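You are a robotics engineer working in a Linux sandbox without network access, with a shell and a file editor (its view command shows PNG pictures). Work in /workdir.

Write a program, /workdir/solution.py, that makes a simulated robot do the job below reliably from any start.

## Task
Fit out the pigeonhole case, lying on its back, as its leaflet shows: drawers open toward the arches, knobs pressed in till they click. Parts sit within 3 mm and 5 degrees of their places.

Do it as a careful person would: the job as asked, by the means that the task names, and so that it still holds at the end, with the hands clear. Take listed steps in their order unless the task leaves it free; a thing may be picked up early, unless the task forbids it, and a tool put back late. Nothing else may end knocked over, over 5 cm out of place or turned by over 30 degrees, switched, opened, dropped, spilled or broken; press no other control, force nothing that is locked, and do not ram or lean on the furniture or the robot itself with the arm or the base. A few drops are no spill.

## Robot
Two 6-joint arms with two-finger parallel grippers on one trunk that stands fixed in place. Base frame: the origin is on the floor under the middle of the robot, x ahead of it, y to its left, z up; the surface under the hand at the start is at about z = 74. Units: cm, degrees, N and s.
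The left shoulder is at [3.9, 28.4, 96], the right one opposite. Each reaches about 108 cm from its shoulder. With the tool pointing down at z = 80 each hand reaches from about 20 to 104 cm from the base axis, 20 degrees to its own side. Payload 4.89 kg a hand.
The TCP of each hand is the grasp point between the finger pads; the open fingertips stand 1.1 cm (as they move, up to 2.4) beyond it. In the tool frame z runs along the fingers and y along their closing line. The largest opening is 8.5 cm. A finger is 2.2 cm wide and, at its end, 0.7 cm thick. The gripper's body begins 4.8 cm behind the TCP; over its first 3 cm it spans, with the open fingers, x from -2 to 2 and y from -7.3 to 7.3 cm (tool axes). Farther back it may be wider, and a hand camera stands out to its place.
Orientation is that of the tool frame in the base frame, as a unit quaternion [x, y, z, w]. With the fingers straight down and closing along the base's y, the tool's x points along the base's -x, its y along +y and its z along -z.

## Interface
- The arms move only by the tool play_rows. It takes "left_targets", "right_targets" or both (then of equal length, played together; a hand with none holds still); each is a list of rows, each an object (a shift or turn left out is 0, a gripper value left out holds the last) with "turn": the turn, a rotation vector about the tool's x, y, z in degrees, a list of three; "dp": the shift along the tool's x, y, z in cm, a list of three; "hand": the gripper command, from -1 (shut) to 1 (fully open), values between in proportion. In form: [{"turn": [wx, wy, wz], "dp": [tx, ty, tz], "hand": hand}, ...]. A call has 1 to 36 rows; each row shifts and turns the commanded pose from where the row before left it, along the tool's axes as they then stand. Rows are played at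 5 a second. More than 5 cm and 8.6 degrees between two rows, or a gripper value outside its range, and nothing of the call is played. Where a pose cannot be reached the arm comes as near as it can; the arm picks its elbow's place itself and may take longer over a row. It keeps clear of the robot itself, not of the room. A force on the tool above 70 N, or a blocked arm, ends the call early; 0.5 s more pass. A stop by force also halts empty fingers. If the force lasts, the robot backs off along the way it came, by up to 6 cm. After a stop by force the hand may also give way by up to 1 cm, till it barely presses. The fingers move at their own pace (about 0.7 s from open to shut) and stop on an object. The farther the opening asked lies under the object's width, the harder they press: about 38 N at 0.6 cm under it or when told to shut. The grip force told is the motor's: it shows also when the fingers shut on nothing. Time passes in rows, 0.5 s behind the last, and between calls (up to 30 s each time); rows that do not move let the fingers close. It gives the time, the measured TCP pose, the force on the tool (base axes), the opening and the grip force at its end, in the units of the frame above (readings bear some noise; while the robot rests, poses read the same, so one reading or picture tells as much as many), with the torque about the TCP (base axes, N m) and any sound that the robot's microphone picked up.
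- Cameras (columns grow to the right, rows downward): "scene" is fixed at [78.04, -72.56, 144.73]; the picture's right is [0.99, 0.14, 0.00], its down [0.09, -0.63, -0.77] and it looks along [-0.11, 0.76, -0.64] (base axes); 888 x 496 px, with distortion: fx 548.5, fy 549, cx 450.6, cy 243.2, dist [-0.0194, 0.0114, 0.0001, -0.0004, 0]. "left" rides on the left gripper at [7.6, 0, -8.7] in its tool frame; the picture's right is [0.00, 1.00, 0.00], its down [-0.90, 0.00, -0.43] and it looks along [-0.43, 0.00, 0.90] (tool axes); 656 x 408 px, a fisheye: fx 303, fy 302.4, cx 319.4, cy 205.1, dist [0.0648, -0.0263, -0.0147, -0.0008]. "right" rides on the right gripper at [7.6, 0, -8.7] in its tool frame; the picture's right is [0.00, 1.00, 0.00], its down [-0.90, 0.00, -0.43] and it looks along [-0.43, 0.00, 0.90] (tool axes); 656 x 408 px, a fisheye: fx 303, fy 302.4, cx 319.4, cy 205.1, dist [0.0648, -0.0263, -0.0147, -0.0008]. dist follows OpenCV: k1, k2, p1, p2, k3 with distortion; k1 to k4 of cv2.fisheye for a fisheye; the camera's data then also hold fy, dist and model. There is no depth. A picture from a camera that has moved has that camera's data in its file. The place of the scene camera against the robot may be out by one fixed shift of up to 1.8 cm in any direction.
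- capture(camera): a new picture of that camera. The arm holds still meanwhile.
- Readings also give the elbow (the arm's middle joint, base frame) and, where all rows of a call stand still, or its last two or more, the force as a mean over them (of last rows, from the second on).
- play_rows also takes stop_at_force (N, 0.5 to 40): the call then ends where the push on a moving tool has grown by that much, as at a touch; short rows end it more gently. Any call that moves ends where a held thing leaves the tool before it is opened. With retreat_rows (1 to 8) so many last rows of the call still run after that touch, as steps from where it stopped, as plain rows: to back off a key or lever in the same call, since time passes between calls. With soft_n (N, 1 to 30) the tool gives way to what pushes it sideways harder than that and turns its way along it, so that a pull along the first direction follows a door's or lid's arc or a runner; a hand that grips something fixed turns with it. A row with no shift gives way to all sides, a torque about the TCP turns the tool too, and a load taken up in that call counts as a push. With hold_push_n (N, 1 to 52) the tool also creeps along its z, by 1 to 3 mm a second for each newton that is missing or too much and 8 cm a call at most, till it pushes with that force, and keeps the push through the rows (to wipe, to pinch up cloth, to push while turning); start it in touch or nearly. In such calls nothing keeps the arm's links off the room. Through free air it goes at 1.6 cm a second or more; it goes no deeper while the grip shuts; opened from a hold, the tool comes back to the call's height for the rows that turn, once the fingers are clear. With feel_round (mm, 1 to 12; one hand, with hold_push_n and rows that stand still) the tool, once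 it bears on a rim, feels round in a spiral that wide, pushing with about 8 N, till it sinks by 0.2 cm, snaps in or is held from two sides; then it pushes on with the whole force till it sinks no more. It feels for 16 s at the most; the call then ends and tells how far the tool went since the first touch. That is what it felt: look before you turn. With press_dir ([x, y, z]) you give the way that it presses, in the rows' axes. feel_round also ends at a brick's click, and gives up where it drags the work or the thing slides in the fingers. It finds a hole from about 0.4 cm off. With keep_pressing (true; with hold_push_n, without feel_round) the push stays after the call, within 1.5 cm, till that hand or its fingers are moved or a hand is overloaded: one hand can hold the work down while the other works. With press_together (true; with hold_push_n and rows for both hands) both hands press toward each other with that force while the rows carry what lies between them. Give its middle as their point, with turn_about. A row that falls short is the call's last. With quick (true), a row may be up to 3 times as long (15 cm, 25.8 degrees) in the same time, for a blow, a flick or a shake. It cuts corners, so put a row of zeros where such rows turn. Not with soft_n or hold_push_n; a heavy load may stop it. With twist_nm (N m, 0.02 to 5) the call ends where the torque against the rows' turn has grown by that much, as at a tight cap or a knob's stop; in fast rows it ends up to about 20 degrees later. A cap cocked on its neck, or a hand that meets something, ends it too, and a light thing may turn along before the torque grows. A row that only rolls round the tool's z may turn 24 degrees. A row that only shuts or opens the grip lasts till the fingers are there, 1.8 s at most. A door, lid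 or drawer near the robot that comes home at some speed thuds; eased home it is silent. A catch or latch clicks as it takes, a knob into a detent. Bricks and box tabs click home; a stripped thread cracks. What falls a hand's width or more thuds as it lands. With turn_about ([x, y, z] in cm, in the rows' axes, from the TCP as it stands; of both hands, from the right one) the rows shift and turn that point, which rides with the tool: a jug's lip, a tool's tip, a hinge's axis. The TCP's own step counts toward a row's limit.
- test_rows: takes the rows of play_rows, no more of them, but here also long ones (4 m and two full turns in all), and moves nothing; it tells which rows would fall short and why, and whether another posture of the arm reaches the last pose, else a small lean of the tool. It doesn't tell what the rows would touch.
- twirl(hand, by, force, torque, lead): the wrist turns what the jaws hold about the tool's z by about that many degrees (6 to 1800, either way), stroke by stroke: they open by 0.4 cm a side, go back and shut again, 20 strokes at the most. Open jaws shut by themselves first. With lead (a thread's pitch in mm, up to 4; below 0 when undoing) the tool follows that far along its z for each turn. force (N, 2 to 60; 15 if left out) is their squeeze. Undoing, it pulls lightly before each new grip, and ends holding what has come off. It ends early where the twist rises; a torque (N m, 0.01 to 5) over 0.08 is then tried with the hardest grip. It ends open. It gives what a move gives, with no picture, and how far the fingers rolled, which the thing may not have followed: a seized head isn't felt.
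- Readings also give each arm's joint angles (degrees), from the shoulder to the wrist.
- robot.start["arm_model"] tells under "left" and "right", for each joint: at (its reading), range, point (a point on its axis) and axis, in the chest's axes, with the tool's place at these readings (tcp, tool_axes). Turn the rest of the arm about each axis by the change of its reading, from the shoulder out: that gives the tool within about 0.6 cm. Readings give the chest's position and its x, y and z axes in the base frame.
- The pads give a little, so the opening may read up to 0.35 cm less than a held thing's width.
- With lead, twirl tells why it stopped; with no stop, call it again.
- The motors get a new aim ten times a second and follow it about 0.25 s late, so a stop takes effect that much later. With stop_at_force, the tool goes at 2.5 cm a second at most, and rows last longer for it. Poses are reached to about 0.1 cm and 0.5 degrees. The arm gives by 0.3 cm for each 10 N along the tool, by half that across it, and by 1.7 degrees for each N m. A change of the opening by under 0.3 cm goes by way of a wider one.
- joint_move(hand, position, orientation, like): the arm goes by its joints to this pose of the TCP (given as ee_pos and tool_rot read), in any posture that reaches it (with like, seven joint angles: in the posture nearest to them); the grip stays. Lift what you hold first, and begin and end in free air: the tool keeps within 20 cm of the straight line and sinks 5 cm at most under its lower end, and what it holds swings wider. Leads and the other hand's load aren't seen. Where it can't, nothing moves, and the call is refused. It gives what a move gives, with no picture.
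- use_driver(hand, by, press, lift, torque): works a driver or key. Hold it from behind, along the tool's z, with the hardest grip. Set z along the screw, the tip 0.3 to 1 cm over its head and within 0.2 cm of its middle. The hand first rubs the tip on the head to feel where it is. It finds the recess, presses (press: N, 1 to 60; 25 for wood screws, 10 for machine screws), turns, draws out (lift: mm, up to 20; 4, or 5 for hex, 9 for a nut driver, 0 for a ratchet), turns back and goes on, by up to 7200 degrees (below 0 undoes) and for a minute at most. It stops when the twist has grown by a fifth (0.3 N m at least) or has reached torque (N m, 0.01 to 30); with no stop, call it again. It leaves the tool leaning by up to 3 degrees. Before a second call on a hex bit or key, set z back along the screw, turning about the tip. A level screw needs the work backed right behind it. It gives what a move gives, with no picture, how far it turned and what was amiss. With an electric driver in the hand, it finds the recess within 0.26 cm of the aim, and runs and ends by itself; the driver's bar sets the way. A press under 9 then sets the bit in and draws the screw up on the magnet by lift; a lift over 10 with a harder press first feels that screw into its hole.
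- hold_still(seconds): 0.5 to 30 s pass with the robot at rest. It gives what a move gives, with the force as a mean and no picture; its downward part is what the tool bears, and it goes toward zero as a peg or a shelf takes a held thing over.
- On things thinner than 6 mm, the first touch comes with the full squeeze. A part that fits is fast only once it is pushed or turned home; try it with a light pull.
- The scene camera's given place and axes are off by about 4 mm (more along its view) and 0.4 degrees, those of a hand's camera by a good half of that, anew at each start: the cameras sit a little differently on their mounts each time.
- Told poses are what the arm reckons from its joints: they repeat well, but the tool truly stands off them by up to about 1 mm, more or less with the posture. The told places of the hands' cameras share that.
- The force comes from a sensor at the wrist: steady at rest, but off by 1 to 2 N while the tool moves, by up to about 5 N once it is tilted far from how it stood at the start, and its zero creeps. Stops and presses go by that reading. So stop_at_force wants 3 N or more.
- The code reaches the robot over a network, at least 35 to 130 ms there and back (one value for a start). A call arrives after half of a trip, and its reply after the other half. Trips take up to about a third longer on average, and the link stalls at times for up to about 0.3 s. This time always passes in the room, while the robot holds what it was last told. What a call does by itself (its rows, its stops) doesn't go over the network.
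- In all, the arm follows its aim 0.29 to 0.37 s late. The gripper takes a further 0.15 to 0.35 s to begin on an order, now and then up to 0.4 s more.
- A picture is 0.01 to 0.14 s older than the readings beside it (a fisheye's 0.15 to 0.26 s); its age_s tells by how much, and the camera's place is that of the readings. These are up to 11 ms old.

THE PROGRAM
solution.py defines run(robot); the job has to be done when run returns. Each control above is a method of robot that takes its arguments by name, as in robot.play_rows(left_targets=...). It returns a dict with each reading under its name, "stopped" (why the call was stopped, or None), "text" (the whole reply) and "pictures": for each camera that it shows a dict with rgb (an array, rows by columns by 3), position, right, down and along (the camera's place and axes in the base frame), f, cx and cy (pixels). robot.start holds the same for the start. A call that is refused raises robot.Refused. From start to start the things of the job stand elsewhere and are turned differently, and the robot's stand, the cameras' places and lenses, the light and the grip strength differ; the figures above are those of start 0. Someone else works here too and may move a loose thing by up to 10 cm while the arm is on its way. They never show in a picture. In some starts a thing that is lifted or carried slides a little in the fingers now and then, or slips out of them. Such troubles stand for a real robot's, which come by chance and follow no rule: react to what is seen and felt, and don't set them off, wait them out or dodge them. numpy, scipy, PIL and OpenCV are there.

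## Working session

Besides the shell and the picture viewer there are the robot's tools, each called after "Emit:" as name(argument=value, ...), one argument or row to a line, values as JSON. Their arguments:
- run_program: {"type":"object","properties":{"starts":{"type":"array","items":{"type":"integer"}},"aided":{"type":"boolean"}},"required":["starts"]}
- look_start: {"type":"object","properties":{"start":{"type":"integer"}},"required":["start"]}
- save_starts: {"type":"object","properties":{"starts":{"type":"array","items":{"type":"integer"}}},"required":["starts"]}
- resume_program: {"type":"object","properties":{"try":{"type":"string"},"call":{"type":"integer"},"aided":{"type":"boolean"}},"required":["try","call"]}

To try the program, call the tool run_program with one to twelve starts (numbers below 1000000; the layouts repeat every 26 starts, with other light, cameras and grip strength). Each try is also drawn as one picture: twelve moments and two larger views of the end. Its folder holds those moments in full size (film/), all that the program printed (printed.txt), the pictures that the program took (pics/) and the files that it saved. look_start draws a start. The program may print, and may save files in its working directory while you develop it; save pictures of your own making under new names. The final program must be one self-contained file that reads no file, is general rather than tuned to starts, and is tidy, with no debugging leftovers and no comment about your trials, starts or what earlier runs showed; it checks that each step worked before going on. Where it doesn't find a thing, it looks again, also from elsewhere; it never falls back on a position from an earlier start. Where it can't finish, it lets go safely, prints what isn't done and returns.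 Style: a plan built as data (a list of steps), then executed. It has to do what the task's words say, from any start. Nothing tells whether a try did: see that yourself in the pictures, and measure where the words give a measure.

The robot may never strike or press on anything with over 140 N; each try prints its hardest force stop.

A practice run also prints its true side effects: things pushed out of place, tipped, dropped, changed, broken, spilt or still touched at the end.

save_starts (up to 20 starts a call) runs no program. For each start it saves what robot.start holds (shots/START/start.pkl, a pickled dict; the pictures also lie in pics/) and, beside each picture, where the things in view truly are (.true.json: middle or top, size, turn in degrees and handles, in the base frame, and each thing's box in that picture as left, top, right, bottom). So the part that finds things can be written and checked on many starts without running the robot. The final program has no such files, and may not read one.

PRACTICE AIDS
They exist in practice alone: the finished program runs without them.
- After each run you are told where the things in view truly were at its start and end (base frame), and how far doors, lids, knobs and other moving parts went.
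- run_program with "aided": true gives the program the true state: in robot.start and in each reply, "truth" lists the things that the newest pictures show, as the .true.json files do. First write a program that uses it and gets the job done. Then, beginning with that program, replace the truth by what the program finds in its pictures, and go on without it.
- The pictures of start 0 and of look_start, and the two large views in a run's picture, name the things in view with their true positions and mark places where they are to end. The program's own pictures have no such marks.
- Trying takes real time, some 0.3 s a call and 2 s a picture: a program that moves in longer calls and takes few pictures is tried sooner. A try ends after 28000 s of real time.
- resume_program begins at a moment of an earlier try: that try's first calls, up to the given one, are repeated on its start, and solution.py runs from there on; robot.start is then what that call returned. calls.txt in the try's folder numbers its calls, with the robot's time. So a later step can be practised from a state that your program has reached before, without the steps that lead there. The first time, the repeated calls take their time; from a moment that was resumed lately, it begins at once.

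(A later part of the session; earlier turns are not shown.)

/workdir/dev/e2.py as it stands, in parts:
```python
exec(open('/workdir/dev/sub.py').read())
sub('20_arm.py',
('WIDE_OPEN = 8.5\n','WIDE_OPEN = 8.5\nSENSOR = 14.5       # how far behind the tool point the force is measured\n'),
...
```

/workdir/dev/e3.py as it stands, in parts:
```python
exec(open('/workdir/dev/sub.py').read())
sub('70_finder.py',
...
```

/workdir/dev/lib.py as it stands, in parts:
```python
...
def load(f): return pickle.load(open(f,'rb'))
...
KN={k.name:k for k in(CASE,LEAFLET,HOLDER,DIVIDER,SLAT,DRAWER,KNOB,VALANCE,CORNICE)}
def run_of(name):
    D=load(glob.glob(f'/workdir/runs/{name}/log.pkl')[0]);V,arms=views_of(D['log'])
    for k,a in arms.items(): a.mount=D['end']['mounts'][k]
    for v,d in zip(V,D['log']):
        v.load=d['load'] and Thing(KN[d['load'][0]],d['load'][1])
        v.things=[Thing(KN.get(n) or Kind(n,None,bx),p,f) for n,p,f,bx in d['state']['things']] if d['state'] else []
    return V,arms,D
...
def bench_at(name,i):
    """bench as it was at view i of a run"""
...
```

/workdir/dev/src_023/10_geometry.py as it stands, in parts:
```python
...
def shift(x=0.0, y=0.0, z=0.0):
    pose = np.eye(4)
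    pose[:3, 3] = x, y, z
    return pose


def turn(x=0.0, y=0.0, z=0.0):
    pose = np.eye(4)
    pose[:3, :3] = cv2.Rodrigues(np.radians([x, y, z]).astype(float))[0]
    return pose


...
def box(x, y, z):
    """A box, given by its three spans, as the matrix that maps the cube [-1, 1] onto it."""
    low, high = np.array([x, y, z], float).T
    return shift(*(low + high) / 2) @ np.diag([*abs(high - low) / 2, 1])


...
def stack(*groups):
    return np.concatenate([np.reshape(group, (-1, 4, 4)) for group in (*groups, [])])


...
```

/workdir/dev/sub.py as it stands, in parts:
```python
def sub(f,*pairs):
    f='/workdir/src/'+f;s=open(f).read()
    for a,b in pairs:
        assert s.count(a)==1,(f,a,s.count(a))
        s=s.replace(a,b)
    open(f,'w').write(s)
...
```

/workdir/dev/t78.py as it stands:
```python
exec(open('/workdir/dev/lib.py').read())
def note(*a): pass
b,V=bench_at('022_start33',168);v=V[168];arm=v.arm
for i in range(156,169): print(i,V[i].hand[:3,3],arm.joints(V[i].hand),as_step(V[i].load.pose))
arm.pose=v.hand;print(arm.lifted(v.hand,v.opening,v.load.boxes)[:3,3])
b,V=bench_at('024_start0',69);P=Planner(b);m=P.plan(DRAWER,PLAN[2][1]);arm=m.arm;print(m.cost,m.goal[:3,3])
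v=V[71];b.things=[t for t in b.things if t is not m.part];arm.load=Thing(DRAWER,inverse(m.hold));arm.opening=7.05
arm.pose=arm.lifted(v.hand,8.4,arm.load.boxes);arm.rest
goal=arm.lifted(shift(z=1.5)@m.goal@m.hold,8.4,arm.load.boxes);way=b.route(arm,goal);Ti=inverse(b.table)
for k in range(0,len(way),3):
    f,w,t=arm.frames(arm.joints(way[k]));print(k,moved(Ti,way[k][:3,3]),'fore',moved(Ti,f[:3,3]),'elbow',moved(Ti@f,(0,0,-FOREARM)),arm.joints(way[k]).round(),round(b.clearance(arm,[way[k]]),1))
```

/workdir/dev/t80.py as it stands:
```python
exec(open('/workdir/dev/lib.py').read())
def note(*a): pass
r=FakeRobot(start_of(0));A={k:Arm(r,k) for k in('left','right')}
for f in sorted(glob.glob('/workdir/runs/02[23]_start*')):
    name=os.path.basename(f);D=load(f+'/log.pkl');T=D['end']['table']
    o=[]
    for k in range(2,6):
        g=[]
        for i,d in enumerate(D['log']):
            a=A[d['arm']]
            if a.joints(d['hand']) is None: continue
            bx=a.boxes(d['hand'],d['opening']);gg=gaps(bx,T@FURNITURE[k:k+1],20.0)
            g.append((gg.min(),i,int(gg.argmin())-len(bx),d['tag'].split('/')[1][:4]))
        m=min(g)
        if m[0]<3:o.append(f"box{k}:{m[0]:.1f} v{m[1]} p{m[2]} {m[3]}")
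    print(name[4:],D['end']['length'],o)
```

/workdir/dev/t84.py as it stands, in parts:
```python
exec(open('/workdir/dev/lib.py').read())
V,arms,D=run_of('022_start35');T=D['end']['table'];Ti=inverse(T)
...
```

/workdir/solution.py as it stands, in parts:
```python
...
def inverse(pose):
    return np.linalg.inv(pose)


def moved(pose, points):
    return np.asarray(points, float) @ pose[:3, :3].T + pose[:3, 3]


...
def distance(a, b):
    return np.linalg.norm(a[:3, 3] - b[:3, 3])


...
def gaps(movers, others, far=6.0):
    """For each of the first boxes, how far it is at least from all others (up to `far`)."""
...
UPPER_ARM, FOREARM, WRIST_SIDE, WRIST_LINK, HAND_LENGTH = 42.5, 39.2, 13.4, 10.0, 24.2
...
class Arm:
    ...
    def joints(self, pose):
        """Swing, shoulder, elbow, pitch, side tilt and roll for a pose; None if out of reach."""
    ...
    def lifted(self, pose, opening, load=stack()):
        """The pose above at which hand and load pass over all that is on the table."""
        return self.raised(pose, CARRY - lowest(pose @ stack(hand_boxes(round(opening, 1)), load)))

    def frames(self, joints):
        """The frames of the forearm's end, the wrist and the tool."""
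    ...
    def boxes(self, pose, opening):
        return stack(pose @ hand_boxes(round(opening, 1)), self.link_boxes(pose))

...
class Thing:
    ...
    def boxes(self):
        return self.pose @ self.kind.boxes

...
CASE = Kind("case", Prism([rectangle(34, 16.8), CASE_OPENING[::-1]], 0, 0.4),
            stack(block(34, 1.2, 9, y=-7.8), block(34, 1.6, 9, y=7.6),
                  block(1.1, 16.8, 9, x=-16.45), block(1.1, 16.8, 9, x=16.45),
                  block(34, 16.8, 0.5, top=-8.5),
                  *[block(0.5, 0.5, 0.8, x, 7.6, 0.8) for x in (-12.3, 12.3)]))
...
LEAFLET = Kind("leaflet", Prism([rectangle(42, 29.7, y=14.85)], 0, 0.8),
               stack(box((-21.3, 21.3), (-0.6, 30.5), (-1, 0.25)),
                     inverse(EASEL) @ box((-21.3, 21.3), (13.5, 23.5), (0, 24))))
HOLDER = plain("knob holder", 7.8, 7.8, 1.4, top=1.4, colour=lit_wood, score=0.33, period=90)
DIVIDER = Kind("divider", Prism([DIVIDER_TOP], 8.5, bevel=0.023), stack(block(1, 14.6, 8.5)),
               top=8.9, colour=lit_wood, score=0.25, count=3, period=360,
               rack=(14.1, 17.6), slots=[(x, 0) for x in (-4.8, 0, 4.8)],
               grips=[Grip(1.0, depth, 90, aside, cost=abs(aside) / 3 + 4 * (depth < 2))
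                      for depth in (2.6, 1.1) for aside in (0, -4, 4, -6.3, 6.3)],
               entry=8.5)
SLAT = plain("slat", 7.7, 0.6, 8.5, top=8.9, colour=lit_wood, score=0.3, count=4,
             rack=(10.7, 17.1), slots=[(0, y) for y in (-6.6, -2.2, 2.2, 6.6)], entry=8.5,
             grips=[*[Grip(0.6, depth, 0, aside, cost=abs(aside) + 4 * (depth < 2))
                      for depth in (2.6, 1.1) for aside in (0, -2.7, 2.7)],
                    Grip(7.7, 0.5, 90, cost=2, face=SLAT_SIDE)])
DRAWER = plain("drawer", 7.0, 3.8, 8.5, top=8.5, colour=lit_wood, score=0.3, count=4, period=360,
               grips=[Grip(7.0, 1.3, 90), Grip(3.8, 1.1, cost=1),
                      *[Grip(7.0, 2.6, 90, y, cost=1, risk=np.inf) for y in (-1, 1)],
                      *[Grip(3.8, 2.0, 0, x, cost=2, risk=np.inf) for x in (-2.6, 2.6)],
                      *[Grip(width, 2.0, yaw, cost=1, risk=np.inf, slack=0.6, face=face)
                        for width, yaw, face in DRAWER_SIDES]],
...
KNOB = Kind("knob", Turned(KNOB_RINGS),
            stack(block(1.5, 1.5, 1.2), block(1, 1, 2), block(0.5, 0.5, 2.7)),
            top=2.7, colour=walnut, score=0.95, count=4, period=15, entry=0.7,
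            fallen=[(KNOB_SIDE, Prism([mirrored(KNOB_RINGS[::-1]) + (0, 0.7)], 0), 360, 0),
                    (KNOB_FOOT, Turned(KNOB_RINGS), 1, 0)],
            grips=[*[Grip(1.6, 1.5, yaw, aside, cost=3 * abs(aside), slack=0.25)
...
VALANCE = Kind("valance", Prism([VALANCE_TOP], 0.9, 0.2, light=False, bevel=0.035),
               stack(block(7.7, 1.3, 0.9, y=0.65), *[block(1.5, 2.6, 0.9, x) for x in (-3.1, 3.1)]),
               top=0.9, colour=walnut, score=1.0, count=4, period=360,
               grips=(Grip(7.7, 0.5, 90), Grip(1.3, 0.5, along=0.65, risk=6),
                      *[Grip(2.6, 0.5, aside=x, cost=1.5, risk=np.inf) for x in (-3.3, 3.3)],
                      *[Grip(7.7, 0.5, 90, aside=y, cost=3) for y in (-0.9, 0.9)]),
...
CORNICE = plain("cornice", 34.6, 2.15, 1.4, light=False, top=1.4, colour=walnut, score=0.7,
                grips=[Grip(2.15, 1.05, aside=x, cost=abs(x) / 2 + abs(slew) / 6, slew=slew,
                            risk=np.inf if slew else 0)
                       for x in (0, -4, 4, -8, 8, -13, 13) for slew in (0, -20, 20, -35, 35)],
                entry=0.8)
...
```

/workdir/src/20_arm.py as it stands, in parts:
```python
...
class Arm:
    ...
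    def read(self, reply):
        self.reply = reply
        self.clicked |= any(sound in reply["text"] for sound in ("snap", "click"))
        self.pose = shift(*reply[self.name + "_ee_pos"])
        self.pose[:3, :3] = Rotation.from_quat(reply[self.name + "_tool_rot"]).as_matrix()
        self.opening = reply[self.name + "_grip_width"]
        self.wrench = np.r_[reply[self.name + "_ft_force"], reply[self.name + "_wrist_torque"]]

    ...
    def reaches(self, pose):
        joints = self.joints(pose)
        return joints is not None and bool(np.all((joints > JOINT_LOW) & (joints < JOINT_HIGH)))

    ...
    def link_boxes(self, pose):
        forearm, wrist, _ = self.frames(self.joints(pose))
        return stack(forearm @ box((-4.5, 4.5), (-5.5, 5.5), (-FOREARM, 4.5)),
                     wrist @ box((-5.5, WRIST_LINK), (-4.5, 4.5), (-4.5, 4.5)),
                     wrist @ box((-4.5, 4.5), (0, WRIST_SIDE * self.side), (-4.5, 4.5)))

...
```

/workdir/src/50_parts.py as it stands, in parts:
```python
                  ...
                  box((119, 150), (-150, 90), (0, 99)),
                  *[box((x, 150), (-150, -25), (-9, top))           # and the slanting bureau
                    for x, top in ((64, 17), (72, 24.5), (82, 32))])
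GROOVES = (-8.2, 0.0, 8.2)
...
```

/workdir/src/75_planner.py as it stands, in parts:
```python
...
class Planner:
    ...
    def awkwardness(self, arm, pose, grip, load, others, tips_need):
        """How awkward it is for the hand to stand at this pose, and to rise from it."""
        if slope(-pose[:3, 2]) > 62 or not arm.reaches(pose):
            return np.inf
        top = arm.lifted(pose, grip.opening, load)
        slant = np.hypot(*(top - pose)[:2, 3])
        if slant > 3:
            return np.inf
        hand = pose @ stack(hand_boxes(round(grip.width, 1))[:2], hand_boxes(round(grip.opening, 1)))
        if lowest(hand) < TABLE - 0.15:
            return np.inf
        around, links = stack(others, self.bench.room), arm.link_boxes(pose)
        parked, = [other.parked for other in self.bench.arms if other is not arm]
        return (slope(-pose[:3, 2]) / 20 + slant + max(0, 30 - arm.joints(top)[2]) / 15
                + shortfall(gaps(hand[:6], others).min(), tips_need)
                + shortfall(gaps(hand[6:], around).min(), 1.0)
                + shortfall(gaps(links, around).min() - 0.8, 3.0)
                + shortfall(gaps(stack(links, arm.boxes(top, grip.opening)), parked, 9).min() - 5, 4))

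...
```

View /workdir/pics/a.png

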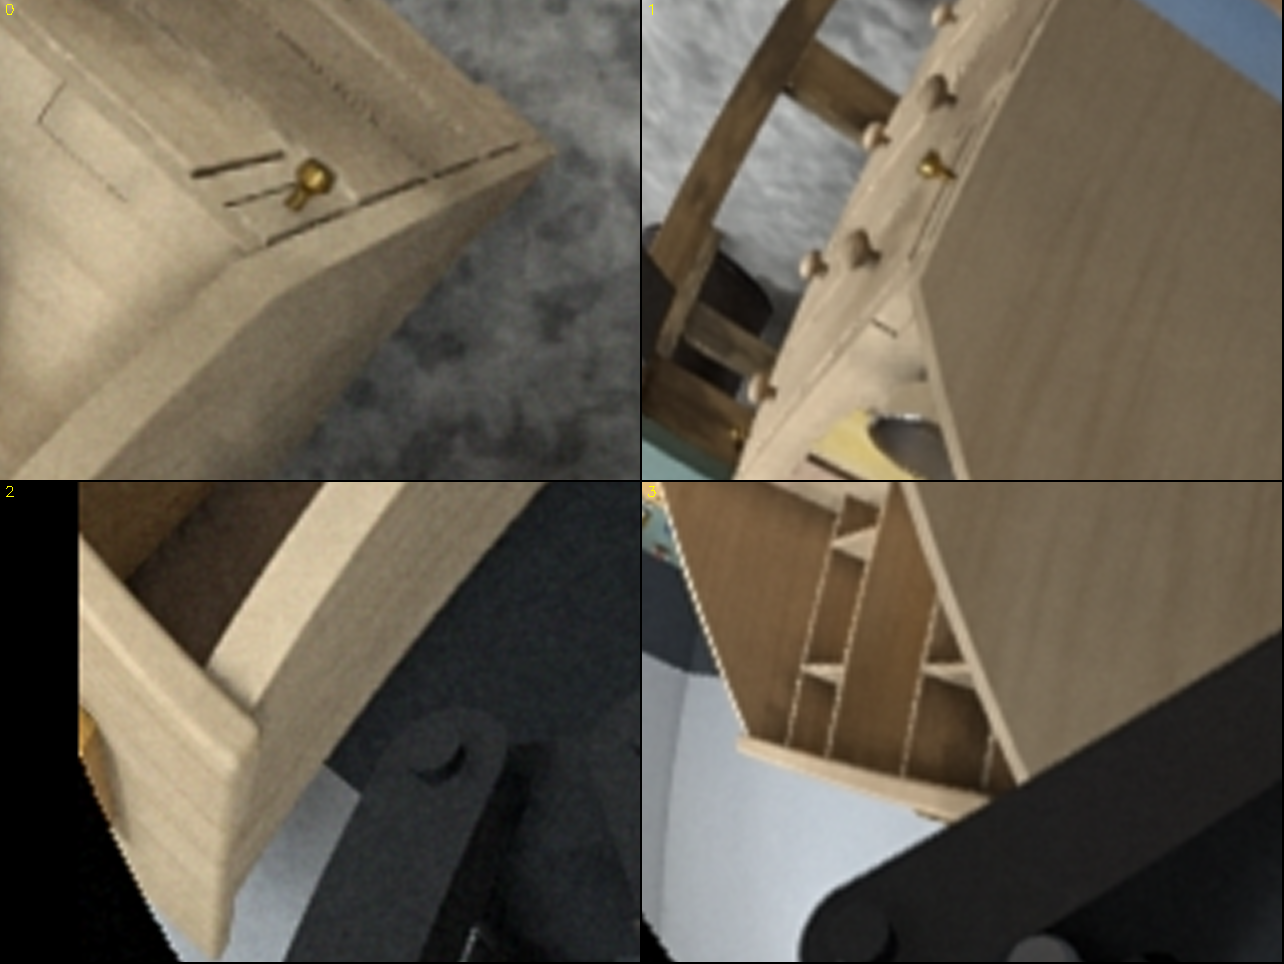

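```bash
cd /workdir && export OMP_NUM_THREADS=1 && cat > dev/e.py <<'E'
exec(open('/workdir/dev/sub.py').read())
sub('src/50_parts.py',('''                  *[box((x, 150), (-150, -25), (-9, top))           # and the slanting bureau
                    for x, top in ((64, 17), (72, 24.5), (82, 32))])''',
'''                  box((65, 150), (-150, -24), (-9, 5)),             # and the bureau with its slope
                  box((88, 150), (-150, -24), (-9, 32)),
                  shift(67, 0, 5) @ turn(y=-52) @ box((0, 34), (-150, -24), (-20, 0)))'''))
E
python dev/e.py; python dev/t80.py | grep box; python dev/t78.py | tail -32
```

```text
start28 124 ['box3:1.9 v152 p-3 carr', 'box4:-5.2 v152 p-3 carr', 'box5:0.4 v151 p-3 carr']
start34 122 ['box3:0.4 v142 p-3 carr', 'box4:-4.1 v142 p-3 carr']
start35 125 ['box3:-0.5 v141 p-3 carr', 'box4:-3.0 v141 p-3 carr']
start38 123 ['box4:-1.9 v156 p-3 carr']
start45 124 ['box3:1.5 v124 p-3 carr']
start60 121 ['box3:0.5 v142 p-3 carr', 'box4:-4.1 v142 p-3 carr', 'box5:2.9 v142 p-3 carr']
start67 123 ['box4:2.4 v153 p-3 carr']
start71 125 ['box3:1.5 v112 p-3 carr']
start73 122 ['box3:-0.4 v158 p-3 carr', 'box4:-6.8 v158 p-3 carr', 'box5:0.2 v158 p-3 carr']
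156 [ 55.73 -40.76  86.83] [-11.31  26.36  96.69  29.62  95.77 -10.26] [  -0.45   -0.      1.23 -110.18  110.18  -29.9 ]
157 [ 55.66 -40.79  86.69] [-11.2   26.47  96.8   29.71  96.09 -10.18] [  -0.45   -0.      1.23 -110.25  110.25  -29.8 ]
158 [ 55.72 -40.77  86.6 ] [-11.17  26.73  96.56  29.94  96.08 -10.01] [  -0.45   -0.      1.22 -110.04  110.04  -30.09]
159 [ 55.97 -40.75  86.57] [-10.04  31.74  89.82  37.79  98.21 -10.51] [  -0.43    0.01    1.24 -104.97  104.97  -36.8 ]
160 [ 55.97 -40.78  86.66] [-11.27  31.6   89.78  38.06  95.77  -7.1 ] [  -0.41    0.02    1.24 -105.04  105.04  -36.71]
161 [ 56.12 -40.78  86.55] [-10.63  31.94  89.47  37.99  97.01  -9.19] [  -0.41    0.02    1.22 -105.12  105.12  -36.62]
162 [ 55.74 -40.78  86.65] [-10.62  31.64  89.88  38.33  97.19  -8.85] [  -0.41    0.03    1.22 -104.89  104.89  -36.9 ]
163 [ 55.91 -40.99  86.55] [-10.85  31.75  89.81  38.08  97.16  -9.35] [  -0.42    0.04    1.18 -105.    105.    -36.76]
164 [ 56.01 -40.6   86.57] [-10.52  31.95  89.46  38.27  96.86  -8.38] [  -0.41    0.04    1.21 -105.05  105.05  -36.7 ]
165 [ 55.94 -40.75  86.53] [-10.59  31.96  89.55  38.35  97.1   -8.61] [  -0.41    0.05    1.21 -104.8   104.8   -37.02]
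166 [ 56.13 -40.76  86.53] [-10.09  33.8   87.1   40.93  98.07  -9.4 ] [  -0.39    0.05    1.21 -103.22  103.22  -38.95]
167 [ 55.79 -40.82  86.57] [-11.14  33.23  87.89  40.98  96.23  -6.73] [  -0.38    0.05    1.2  -103.27  103.27  -38.9 ]
168 [ 56.08 -40.84  86.54] [-11.32  33.5   87.44  40.89  95.76  -6.97] [  -0.39    0.05    1.19 -103.4   103.4   -38.73]
[ 56.08 -40.84  89.07]
6.037091348628666e-08 [58.32 12.08 83.3 ]
0 [91.94 30.29 22.53] fore [94.83 -0.76 36.3 ] elbow [ 66.55 -27.72  39.49] [ -2.  66.  29. -30.  63. 141.] 3.2
3 [89.21 31.07 23.94] fore [92.86  0.62 38.38] elbow [ 65.37 -27.24  40.58] [ -1.  64.  29. -28.  64. 134.] 4.8
6 [84.8  32.08 23.86] fore [89.63  2.65 39.32] elbow [ 63.55 -26.49  41.96] [  2.  62.  32. -26.  66. 123.] 4.8
9 [79.73 32.85 23.77] fore [85.83  4.71 40.37] elbow [ 61.42 -25.81  43.49] [  5.  60.  35. -24.  68. 110.] 4.3
12 [73.87 33.22 23.69] fore [81.32  6.7  41.53] elbow [ 58.94 -25.27  45.21] [  9.  57.  38. -21.  71.  96.] 3.9
15 [67.4  32.98 23.62] fore [76.17  8.43 42.76] elbow [ 56.15 -24.99  47.06] [ 13.  54.  42. -18.  74.  80.] 3.7
18 [60.73 32.02 23.59] fore [70.67  9.71 43.98] elbow [ 53.25 -25.05  48.93] [ 17.  51.  47. -14.  77.  63.] 3.8
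21 [54.37 30.38 23.61] fore [65.21 10.42 45.11] elbow [ 50.44 -25.46  50.71] [ 22.  48.  51. -11.  80.  46.] 4.0
24 [48.73 28.29 23.67] fore [60.16 10.58 46.08] elbow [ 47.94 -26.14  52.28] [26. 45. 55. -8. 83. 30.] 4.1
27 [44.01 26.01 23.75] fore [55.77 10.34 46.88] elbow [ 45.83 -26.98  53.6 ] [29. 42. 58. -5. 85. 17.] 4.3
30 [40.17 23.74 23.85] fore [52.04  9.84 47.51] elbow [ 44.11 -27.87  54.7 ] [32. 40. 61. -3. 87.  5.] 4.6
33 [36.95 21.51 23.96] fore [48.8   9.18 48.04] elbow [ 42.66 -28.79  55.63] [35. 38. 63. -1. 89. -6.] 4.9
36 [35.96 20.76 21.84] fore [47.77  8.93 46.04] elbow [ 42.28 -28.69  55.6 ] [36. 38. 66. -0. 90. -9.] 2.8Traceback (most recent call last):
  File "/workdir/dev/e.py", line 2, in <module>
    sub('src/50_parts.py',('''                  *[box((x, 150), (-150, -25), (-9, top))           # and the slanting bureau
    ~~~^^^^^^^^^^^^^^^^^^^^^^^^^^^^^^^^^^^^^^^^^^^^^^^^^^^^^^^^^^^^^^^^^^^^^^^^^^^^^^^^^^^^^^^^^^^^^^^^^^^^^^^^^^^^^^^^^^^^
                        for x, top in ((64, 17), (72, 24.5), (82, 32))])''',
                        ^^^^^^^^^^^^^^^^^^^^^^^^^^^^^^^^^^^^^^^^^^^^^^^^^^^^
    '''                  box((65, 150), (-150, -24), (-9, 5)),             # and the bureau with its slope
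    ^^^^^^^^^^^^^^^^^^^^^^^^^^^^^^^^^^^^^^^^^^^^^^^^^^^^^^^^^^^^^^^^^^^^^^^^^^^^^^^^^^^^^^^^^^^^^^^^^^^^^^
                      box((88, 150), (-150, -24), (-9, 32)),
                      ^^^^^^^^^^^^^^^^^^^^^^^^^^^^^^^^^^^^^^
                      shift(67, 0, 5) @ turn(y=-52) @ box((0, 34), (-150, -24), (-20, 0)))'''))
                      ^^^^^^^^^^^^^^^^^^^^^^^^^^^^^^^^^^^^^^^^^^^^^^^^^^^^^^^^^^^^^^^^^^^^^^^^^
  File "<string>", line 2, in sub
FileNotFoundError: [Errno 2] No such file or directory: '/workdir/src/src/50_parts.py'
```

```bash
cd /workdir && export OMP_NUM_THREADS=1 && sed -i "s#src/50_parts.py#50_parts.py#" dev/e.py && python dev/e.py; python dev/t80.py | grep box; for r in 0 1 2 3 5 6 7 10; do echo == $r; grep -v -E "feel|cand" runs/024_start$r/notes.txt | grep -i -E "trouble|block|stopp" | cut -c1-200 | head -5; done; head -c 600 runs/024_start0/calls.txt; cat dev/hook.py dev/hook_fall.py
```

```text
start28 124 ['box5:-2.6 v152 p-3 carr']
start34 122 ['box5:-1.3 v142 p-3 carr']
start35 125 ['box5:-0.6 v141 p-3 carr']
start38 123 ['box5:1.2 v156 p-3 carr']
start60 121 ['box5:-1.3 v142 p-3 carr']
start73 122 ['box5:-3.8 v158 p-3 carr']
== 0
763s c376 v71   > play_rows [] the right forearm leant on something, up to 70 N | hardest press of base, trunk or arm so far: 62 N | stops so far: 1 | stopped in row 31 (right hand): the arm was block
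763s c376 v71 trouble the right hand did not get where it was sent
== 1
580s c262 v55   > play_rows [] stopped in row 1 (left hand): the held thing left the tool; the commanded pose is now the measured one
580s c262 v55 trouble the valance is not in the fingers
== 2
219s c101 v29   > play_rows [] the right forearm leant on something, up to 24 N | stops so far: 1 | stopped in row 33 (right hand): the arm was blocked; the commanded pose is now the measured one
219s c101 v29 trouble the right hand did not get where it was sent
235s c105 v29   > play_rows ['stop_at_force'] the right forearm leant on something, up to 62 N | hardest press of base, trunk or arm so far: 53 N | stops so far: 2 | stopped in row 23 (right hand): th
239s c107 v29   > play_rows ['stop_at_force'] the right forearm leant on something, up to 82 N | hardest press of base, trunk or arm so far: 81 N | stops so far: 3 | stopped in row 12 (right hand): th
305s c140 v36   > play_rows [] hardest press of base, trunk or arm so far: 81 N | stops so far: 3 | stopped in row 13 (right hand): the held thing left the tool; the commanded pose is now the measured
== 3
774s c358 v75   > play_rows [] the right forearm leant on something, up to 78 N | hardest press of base, trunk or arm so far: 77 N | stops so far: 1 | stopped in row 9 (right hand): the arm was blocke
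774s c358 v75 trouble the right hand did not get where it was sent
== 5
220s c100 v30   > play_rows [] the right forearm leant on something, up to 72 N | hardest press of base, trunk or arm so far: 65 N | stops so far: 1 | stopped in row 11 (right hand): the arm was block
220s c100 v30 trouble the right hand did not get where it was sent
625s c287 v61   > play_rows [] the right forearm leant on something, up to 21 N | hardest press of base, trunk or arm so far: 65 N | stops so far: 2 | stopped in row 36 (right hand): the arm was block
625s c287 v61 trouble the right hand did not get where it was sent
638s c290 v61   > play_rows ['stop_at_force'] the right forearm leant on something, up to 76 N | hardest press of base, trunk or arm so far: 71 N | stops so far: 3 | stopped in row 13 (right hand): th
== 6
== 7
170s c81 v24 trouble no clear way for the right hand
== 10
306s c151 v38   > play_rows [] heard: thud | stopped in row 8 (right hand): the held thing left the tool; the commanded pose is now the measured one
306s c151 v38 trouble the right hand did not get where it was sent
1 1.6 s play_rows
2 2.9 s play_rows
3 6.9 s play_rows
4 10.8 s play_rows
5 16.8 s play_rows
6 17.9 s hold_still
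7 18.0 s capture
8 22.0 s play_rows
9 23.0 s hold_still
10 23.1 s capture
11 27.3 s play_rows
12 28.4 s hold_still
13 28.4 s capture
14 32.2 s play_rows
15 33.3 s hold_still
16 33.4 s capture
17 39.6 s play_rows
18 44.8 s play_rows
19 45.9 s hold_still
20 46.0 s capture
21 49.7 s play_rows
22 50.8 s hold_still
23 50.9 s capture
24 55.9 s play_rows
25 57.0 s hold_still
26 57.1 s capture
27 64.1 s play_rows
28 68.0 s play_rows
29 69.0 s hold_still
30 69.1 s capture
31 72.9 s play_rows

# ---- dev hook
import pickle as _pickle, time as _time, traceback as _tb, sys as _sys, re as _re
np.set_printoptions(precision=2,suppress=True,linewidth=200)
_LIMIT=4500;_LOG=[];_S={'n':0,'t':0,'bench':None,'states':[]}
def _fmt(a):
    if isinstance(a,(float,np.floating)): return f'{a:.2f}'
    if isinstance(a,tuple): return ' '.join(map(_fmt,a))
    if isinstance(a,np.ndarray): return '['+' '.join(f'{x:.2f}' for x in a.ravel())+']'
    if isinstance(a,Grip): return f'G({a.width:.1f},{a.depth},{a.yaw:.0f},{a.aside},{a.slew})'
    return str(a)
_NF=open('notes.txt','w')
def note(*a): print(f"{_S['t']:.0f}s c{_S['n']} v{len(_LOG)-1}",_fmt(a),flush=True,file=_NF)
def _state(b):
    return dict(things=[(t.kind.name,t.pose.copy(),t.fitted,t.kind.boxes if t.kind.name=='rack' else None) for t in b.things],mounts={a.name:a.mount for a in b.arms},table=b.table,length=b.length,
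        room=b.room,unknown=b.unknown,active=b.active and b.active.name,calibrated=[a.name for a in b.calibrated],call=_S['n'],view=len(_LOG))
_vi=View.__init__
def _init(self,picture,arm):
    _vi(self,picture,arm)
    f=_sys._getframe(1);names=[]
    while f and len(names)<5: names.append(f.f_code.co_name);f=f.f_back
    b=_S['bench']
    _LOG.append(dict(tag='/'.join(names[1:4]),arm=arm.name,hand=arm.pose,opening=arm.opening,mount=arm.mount,time=arm.reply['time'],rgb=cv2.imencode('.png',self.rgb)[1],
        load=arm.load and (arm.load.kind.name,arm.load.pose.copy()),state=b and _state(b),truth=_S.get('truth')))
    self.no=len(_LOG)-1
View.__init__=_init
_bi=Bench.__init__
def _binit(self,robot): _bi(self,robot);_S['bench']=self
Bench.__init__=_binit
class _Robot:
    def __init__(s,r): s.r=r;s.start=r.start;s.Refused=r.Refused
    def __getattr__(s,name):
        def call(**k):
            if _S['t']>_LIMIT: raise RuntimeError('dev time limit')
            out=getattr(s.r,name)(**k);_S['n']+=1;_S['t']=out.get('time',_S['t'])
            if name=='capture': _S['truth']=out.get('truth')
            extra=[l for l in out['text'].split('\n') if l.strip() and not _re.match(r'(time|left_|right_|chest|picture)',l.strip())]
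            extra=[l.replace("the force on the tool changed by as much as was asked; the commanded pose now lies on the row's line, as far along as the tool got","F") for l in extra if 'joints allow' not in l and not _re.match('hardest press|stops so far',l)]
            if name!='capture' and (extra or out.get('stopped')): note('  >',name,[x for x in k if 'targets' not in x],' | '.join(extra)[:330])
            return out
        return call
_run=run
def run(robot):
    try: _run(_Robot(robot))
    except Exception as e: note('EXC',_tb.format_exc()[-900:]);print('EXC',repr(e))
    note('END')
    _pickle.dump(dict(log=_LOG,end=_state(_S['bench'])),open('log.pkl','wb'))

def _run(robot):
    bench=Bench(robot);f=Fitter(bench);P=f.planner
    bench.explore();f.finder.take_stock(DIVIDER, SLAT, DRAWER, HOLDER, CORNICE, VALANCE, KNOB)
    seed=int(abs(robot.start['left_ee_pos'][2]*100));rng=np.random.default_rng(seed)
    def tell(m,w): note(w,m.part.kind.name,m.place is None,m.arm.name,m.part.pose[:3,3],m.part.tilt,m.grip,any(m.grip.face),slope(-(m.part.pose@m.hold)[:3,2]),slope(-(m.goal@m.hold)[:3,2]),m.cost)
    def lay(parts,tip):
        P.taking.cache_clear()
        for part in parts:
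            spots=P.table_spots(part,*tip)
            for k in rng.permutation(len(spots)):
                m=P.choose(part,None,spots[k],least=9)
                if m:
                    tell(m,'lay')
                    try: f.carry_out(m)
                    except Trouble as t: note('trouble',t);f.recover(m);return
                    if m.part in bench.things: f.look_again(m.part)
                    return
    tips=[[(90,0)],[(-90,0)],[(0,90)],[(90,0),(180,0)]]
    for kind,seq in ((DRAWER,tips[seed%4]),(VALANCE,[(90*(-1)**seed,0)]),(DRAWER,tips[(seed//4)%2]),(VALANCE,[(-90*(-1)**seed,0)])):
        note('ROUND',kind.name,seq)
        for tip in seq: lay(sorted(bench.loose(kind),key=lambda p:-round(p.tilt/30)),tip)
        failed=None
        for leg in range(7):
            if not failed and not any(map(P.astray,bench.loose(kind))): break
            try: m=failed or P.plan(kind,list(dict(PLAN)[kind]))
            except Trouble as t: note('trouble plan',t);return
            if m.place is not None: break
            tell(m,'recover' if failed else 'move')
            try: (f.recover if failed else f.carry_out)(m);failed=None
            except Trouble as t: note('trouble',t);failed=m;P.shunned.append(m)
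        note('RESULT',[round(p.tilt) for p in bench.loose(kind)])
    f.stand_clear()
```

```bash
cd /workdir && export OMP_NUM_THREADS=1 && cat > dev/t85.py <<'E'
exec(open('/workdir/dev/lib.py').read())
def note(*a): pass
NEW=FURNITURE
s=open('/workdir/runs/024_start0/solution.py').read()
exec(s[:s.index('# ---- dev hook')]);KN={k.name:k for k in(CASE,LEAFLET,HOLDER,DIVIDER,SLAT,DRAWER,KNOB,VALANCE,CORNICE)}
for name,i0,i1 in (('024_start0',69,71),('024_start3',73,75),('024_start5',28,30),('024_start2',27,29)):
    b,V=bench_at(name,i0);D=load(f'/workdir/runs/{name}/log.pkl');b.room=D['log'][i0]['state']['room']
    v=V[i1];arm=v.arm;print(name,v.tag,arm.name)
    arm.pose=v.hand;Ti=inverse(b.table)
    part=min([t for t in b.things if not t.fitted],key=lambda t:distance(t.pose,v.hand))
    p=arm.lifted(v.hand,8.4,inverse(v.hand)@part.boxes)
    for q in (v.hand,p):
        f,w,t=arm.frames(arm.joints(q));print(' ',moved(Ti,q[:3,3]),'fore',moved(Ti,f[:3,3]),'elbow',moved(Ti@f,(0,0,-FOREARM)),arm.joints(q).round(),gaps(arm.boxes(q,7),b.table@NEW[2:],20.).min().round(1))
E
python dev/t85.py; for r in 0 3 5 2; do grep -B8 -m1 "forearm leant" runs/024_start$r/notes.txt | grep -E "lay|move|forearm"| cut -c1-420; done
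```

```text
024_start0 pick/carry_out/_run right
  [91.93 30.27  2.28] fore [94.82 -0.77 16.05] elbow [ 68.58 -25.78  30.98] [ -2.  78.  35. -30.  63. 141.] 1.2
  [91.93 30.27 15.34] fore [94.82 -0.77 29.12] elbow [ 67.12 -27.17  37.63] [ -2.  68.  34. -30.  63. 141.] 4.8
024_start3 pick/carry_out/lay right
  [61.97  5.26  2.2 ] fore [78.55 -7.94 27.08] elbow [ 56.34 -28.73  51.8 ] [  -3.   45.   84.   31.   72. -152.] 9.1
  [61.97  5.26 15.2 ] fore [78.55 -7.94 40.08] elbow [ 52.51 -32.32  56.33] [  -3.   36.   78.   31.   72. -152.] 12.7
024_start5 pick/carry_out/lay right
  [18.67  9.98  9.14] fore [42.87 -5.39 29.52] elbow [ 36.58 -29.61  59.7 ] [ 30.  28. 113.   3.  55. -96.] 20.0
  [18.67  9.98 22.14] fore [42.87 -5.39 42.52] elbow [ 34.46 -37.75  62.99] [ 30.  15. 106.   3.  55. -96.] 20.0
024_start2 pick/carry_out/lay right
  [14.09  5.37  9.23] fore [ 31.1  -13.51  23.22] elbow [ 36.23 -36.67  54.43] [ 58.  40. 102. -35.  92.   3.] 20.0
  [14.09  5.37 22.23] fore [ 31.1  -13.51  36.22] elbow [ 37.91 -44.2   59.63] [ 58.  28.  99. -35.  92.   3.] 20.0
720s c358 v68 move drawer True right [104.53 -21.20 76.00] 89.12 G(7.0,1.3,90,0.0,0.0) False 39.13 50.00 5.00
763s c376 v71   > play_rows [] the right forearm leant on something, up to 70 N | hardest press of base, trunk or arm so far: 62 N | stops so far: 1 | stopped in row 31 (right hand): the arm was blocked (forearm on something outside); the commanded pose is now the measured one
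698s c339 v72 lay valance True right [63.84 -23.37 74.90] 0.00 G(7.7,0.5,90,0.9,0.0) False 35.00 55.00 7.80
774s c358 v75   > play_rows [] the right forearm leant on something, up to 78 N | hardest press of base, trunk or arm so far: 77 N | stops so far: 1 | stopped in row 9 (right hand): the arm was blocked (forearm on something outside); the commanded pose is now the measured one
159s c86 v27 lay drawer True right [38.16 8.70 82.50] 0.00 G(7.0,1.3,90,0.0,0.0) False 35.00 55.00 4.50
220s c100 v30   > play_rows [] the right forearm leant on something, up to 72 N | hardest press of base, trunk or arm so far: 65 N | stops so far: 1 | stopped in row 11 (right hand): the arm was blocked (forearm on something outside); the commanded pose is now the measured one
157s c84 v26 lay drawer True right [35.00 26.75 82.50] 0.00 G(7.0,1.3,90,0.0,0.0) False 35.00 55.00 8.40
219s c101 v29   > play_rows [] the right forearm leant on something, up to 24 N | stops so far: 1 | stopped in row 33 (right hand): the arm was blocked; the commanded pose is now the measured one
```

```bash
cd /workdir && export OMP_NUM_THREADS=1 && (python dev/t27.py 0 1 2 3 4 5 6 7 8 9 10 11 12 > /tmp/a.txt & python dev/t27.py 13 14 15 16 17 18 19 20 21 22 23 24 > /tmp/b.txt; wait); cat /tmp/a.txt /tmp/b.txt
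```

```text
0: DIV l l l SLA r r r l-10 DRA l l l l KNO l l r-10 r-30(3) VAL r r l-10 r20a3.3w(4)> r COR r 18s
1: DIV l l l SLA r r10 r10(4) l40(6) DRA l l l l KNO l r r r-30(4) VAL r r r r-10 COR r10 13s
2: DIV l l l SLA l l10 l10 l10 DRA l l l l KNO l l l(4) l-10a-0.45(4) VAL l l-10 l-10(3) lw> l COR r35s-35(10)> l 50s
3: DIV l l l SLA r r r r10 DRA r r r r KNO r r r r20 VAL r r r rw> r COR r 18s
13: DIV l r r SLA r r r r DRA r r r r KNO r r10 r10 r10a0.45(3) VAL r10 r rw> r rw> r COR r 23s
14: DIV l l l SLA r r10 r10(4) l40(6) DRA l l l l KNO r r10 r10 l10(3) VAL l l-10 rw> r r-30(3)> l COR r-10 29s
15: DIV l l l SLA r r r r-20(3) DRA r r r r KNO r r r r-35(4) VAL r r-10 r r40w(4)> r COR r40s-35(10)> r 21s
16: DIV l l la-4 SLA l10 l10 l-10 l20(3) DRA l l l l KNO l l l r-10 VAL r l l10 lw> l COR r-20(3) 13s
17: DIV l l l SLA r r r10 l10 DRA l l l l KNO l l r l20 VAL l l r rw> r COR r35s-20(7)> l 16s
18: DIV l l l SLA r r r r DRA r r r l KNO l r-10 ra-0.45(3) r-30(3) VAL r r r ra0.9(3) COR r 18s
19: DIV l l l SLA r r r r10 DRA r r r r KNO r r r-10 r35a0.3L(4) VAL r r r r-10 COR r30(3) 15s
20: DIV l l l SLA l10 l10 l10 l20(3) DRA l l l l KNO l l l l VAL l l r r COR r10 18s
21: DIV l l l SLA r r10 l10 l20(3) DRA l l l l KNO l l l l10 VAL l l l l10(3) COR FAIL 29s
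22: DIV l l l SLA r r r r-20(3) DRA r r r r KNO r r r10 rLw(3)> r20a0.3L(4) VAL l l r10 r20w> l COR r> l 48s
23: DIV l l l SLA r r r10 l-20(4) DRA l l l l KNO r20a-0.45(4) r20a0.45(4) r-40(5) rLw> r20a0.3L(4) VAL r r r r10 COR r-35(4) 33s
24: DIV l l l SLA r r r r10 DRA r r r r KNO r r20 r30(4) r-40(4) VAL r r r r COR r 9sTraceback (most recent call last):
  File "/workdir/dev/t27.py", line 19, in <module>
    try: m=P.plan(kind,places)
           ~~~~~~^^^^^^^^^^^^^
  File "/workdir/src/75_planner.py", line 179, in plan
    moves = [move for part, place in pairs if (move := self.relay(part, place))]
                                                       ~~~~~~~~~~^^^^^^^^^^^^^
  File "/workdir/src/75_planner.py", line 138, in relay
    second = self.choose(Thing(part.kind, spot), place, None, [part, *without], min(least, 9))
  File "/workdir/src/75_planner.py", line 83, in choose
    cost += self.taking(part, arm, grip, flip, lean, tuple(without))
            ~~~~~~~~~~~^^^^^^^^^^^^^^^^^^^^^^^^^^^^^^^^^^^^^^^^^^^^^
  File "/workdir/src/75_planner.py", line 54, in taking
    cost = self.awkwardness(arm, held @ hold, grip, inverse(hold) @ kind.boxes, others, 0.7)
  File "/workdir/src/75_planner.py", line 43, in awkwardness
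    return (slope(-pose[:3, 2]) / 20 + slant + max(0, 30 - arm.joints(top)[2]) / 15
                                                           ~~~~~~~~~~~~~~~^^^
TypeError: 'NoneType' object is not subscriptable
```

```bash
cd /workdir && export OMP_NUM_THREADS=1 && cat > dev/e.py <<'E'
exec(open('/workdir/dev/sub.py').read())
sub('50_parts.py',('''box((65, 150), (-150, -24), (-9, 5)),             # and the bureau with its slope
                  box((88, 150), (-150, -24), (-9, 32)),
                  shift(67, 0, 5) @ turn(y=-52) @ box((0, 34), (-150, -24), (-20, 0)))''',
'''box((66, 150), (-150, -25), (-9, 5)),             # and the bureau with its slope
                  box((90, 150), (-150, -25), (-9, 32)),
                  shift(71, 0, 2) @ turn(y=-55) @ box((0, 36), (-150, -26), (-20, 0)))'''))
sub('75_planner.py',('''        if slant > 3:
''','''        if slant > 3 or not arm.reaches(top):
'''))
E
python dev/e.py; python dev/t80.py | grep box; (python dev/t27.py 21 4 5 6 7 8 > /tmp/a.txt & python dev/t27.py 9 10 11 12 2 > /tmp/b.txt; wait); cat /tmp/a.txt /tmp/b.txt
```

```text
start28 124 ['box5:1.7 v152 p-3 carr']
start73 122 ['box5:0.4 v158 p-3 carr']
21: DIV l l l SLA r r10 l10 l20(3) DRA l l l l KNO l l l l10 VAL l l l l10(3) COR r-40s-35(11)> l 33s
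4: DIV l l l SLA r r10 r-20(5) l40(6) DRA l l l l KNO l r r40(4) rLw> r-30a0.3L(4) VAL r r r r COR r-30(3) 56s
5: DIV l l l SLA r r r r10 DRA r r r r KNO r r r r-30(3) VAL l l10 l-10 r20(4) COR r 11s
6: DIV r r r SLA r r r r DRA r r r r KNO r r r r10 VAL r r r ra0.9(3) COR r 10s
7: DIV r r r SLA r r r r DRA r r r r KNO r ra0.45 r20a-0.45(4) ra0.45(6) VAL r20 r20(3) r(4) rw> r COR r 27s
8: DIV l l la4 SLA l-10 l10 l10 l20(3) DRA l l l l KNO l l l l VAL l l l l COR r40a-4(7)> r 20s
9: DIV l l l SLA r r10 l10 l20(3) DRA l l lw l KNO l l l r VAL l l lw> l r50a0.9(10)> l COR r10> l 12s
10: DIV l r r SLA r r r r DRA r r r r KNO r r r r10 VAL r l r10a0.9(5) r10w> r COR r 8s
11: DIV l l l SLA r r r r-20(3) DRA r r r r KNO r r r r VAL l l l rw> l COR r-20(3)> l 11s
12: DIV l l l SLA r r r10 l-20(4) DRA l l l l KNO l r l-30a0.45(8) l-20a0.5Lw(6)> l20a0.3L(4) VAL l l r r-10 COR r40(4) 46s
2: DIV l l l SLA l l10 l10 l10 DRA l l l l KNO l l l(4) l-10a-0.45(4) VAL l l-10 l-10(3) lw> l COR r-30a-4(6)> l 37s
```

```bash
cd /workdir && export OMP_NUM_THREADS=1 && cat > dev/e.py <<'E'
exec(open('/workdir/dev/sub.py').read())
sub('20_arm.py',('''        return stack(forearm @ box((-4.5, 4.5), (-5.5, 5.5), (-FOREARM, 4.5)),
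''','''        return stack(forearm @ box((-3.6, 3.6), (-3.6, 3.6), (-FOREARM - 4, 0)),
                     forearm @ box((-4.5, 4.5), (-5.5, 5.5), (-8, 4.5)),
'''))
E
python dev/e.py; python dev/t80.py | grep box; (python dev/t27.py 21 8 > /tmp/a.txt & python dev/t27.py 2 9 > /tmp/b.txt; wait); cat /tmp/a.txt /tmp/b.txt; grep -h "move cornice" runs/023_start73/notes.txt runs/022_start28/notes.txt runs/022_start34/notes.txt runs/022_start35/notes.txt; cat dev/t75.py
```

```text
start73 122 ['box5:2.5 v158 p-4 carr']
21: DIV l l l SLA r r10 l10 l20(3) DRA l l l l KNO l l l l10 VAL l l l l10(3) COR r-40s-35(11)> l 33s
8: DIV l l la4 SLA l-10 l10 l10 l20(3) DRA l l l l KNO l l l l VAL l l l l COR r50(6)> r 19s
2: DIV l l l SLA l l10 l10 l10 DRA l l l l KNO l l l(4) l-10a-0.45(4) VAL l l-10 l-10(3) lw> l COR r40(5)> l 48s
9: DIV l l l SLA r r10 l10 l20(3) DRA l l lw l KNO l l l r VAL l l lw> l r50a0.9(10)> l COR r10> l 17s
1819s c1139 v151 move cornice True right [105.02 -14.68 75.40] 0.00 G(2.1,1.05,0,0,-35) -0.00 40.00 10.78
1879s c1164 v156 move cornice True right [104.81 -14.49 75.40] 0.00 G(2.1,1.05,0,0,-20) -0.00 50.00 8.72
1961s c1197 v159 move cornice 0.00 left [57.08 0.27 75.40] 0.00 G(2.1,1.05,0,0,0) 180.00 0.00 0.30
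1715s c1106 v150 move cornice True right [101.43 -5.83 75.40] 0.00 G(2.1,1.05,0,0,0) -0.00 40.00 5.12
1795s c1141 v153 move cornice 0.00 left [57.13 6.50 75.40] 0.00 G(2.1,1.05,0,0,0) 180.00 0.00 0.30
1662s c1058 v140 move cornice True right [102.91 -10.46 75.40] 0.00 G(2.1,1.05,0,0,0) -0.00 50.00 5.82
1740s c1091 v143 move cornice 0.00 right [56.88 -0.87 75.40] 0.00 G(2.1,1.05,0,0,0) 180.00 0.00 0.00
1803s c1170 v147 move cornice True right [93.98 -13.74 75.40] 0.00 G(2.1,1.05,0,0,0) -0.00 10.00 1.45
1862s c1193 v153 move cornice True right [99.89 -13.34 75.40] 0.00 G(2.1,1.05,0,0,0) 180.00 20.00 3.29
1937s c1226 v156 move cornice 0.00 left [55.78 0.64 75.40] 0.00 G(2.1,1.05,0,0,0) 180.00 0.00 0.30
exec(open('/workdir/dev/lib.py').read())
def note(*a): pass
def story(b,K,places,legs=5):
    P=Planner(b);o='';T=time.time()
    for leg in range(legs):
        if not b.loose(K) or (leg and max(p.tilt for p in b.loose(K))<3 and len(b.loose(K))>1): break
        try: m=P.plan(K,places)
        except Trouble: o+=' FAIL';break
        home=m.place is not None;g=m.grip
        o+=f' [t{m.part.tilt:.0f} {m.arm.name[0]} G{g.width},{g.depth},{g.aside}{"F" if any(g.face) else ""} {slope(-(m.part.pose@m.hold)[:3,2]):.0f}/{slope(-(m.goal@m.hold)[:3,2]):.0f} c{m.cost:.0f}]'+('' if home else '>')
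        b.things.remove(m.part);b.things.append(Thing(K,m.goal,home));b.active=m.arm
        places=[p for p in places if p is not m.place]
    return o+f' {time.time()-T:.0f}s'
if __name__=='__main__':
  b,V=bench_at('023_start69',111);D=load('/workdir/runs/023_start69/log.pkl')
  base=[Thing(KN.get(n) or Kind(n,None,bx),p,f) for n,p,f,bx in D['end']['things']]
  b.things=list(base);b.case=base[0];d=b.loose(DRAWER)[0];print(d.pose)
  print(story(b,DRAWER,[PLAN[2][1][0]]),flush=True)
  for tip in ((90,0),(-90,0),(0,90),(0,-90),(180,0)):
    for yaw in (0,120,240):
        b.things=[t for t in base if t is not d]
        r=turn(z=yaw)@DRAWER.resting((0,0,0,*tip,0));c=(r@DRAWER.middle)[:2,3]
        b.things.append(Thing(DRAWER,shift(36-c[0],15-c[1],TABLE)@r))
        print(tip,yaw,story(b,DRAWER,[PLAN[2][1][0]]),flush=True)
```

```bash
cd /workdir && cp -r src dev/src_025 && cat src/*.py dev/hook.py dev/hook_fall.py > solution.py
```

```text
(no output)
```

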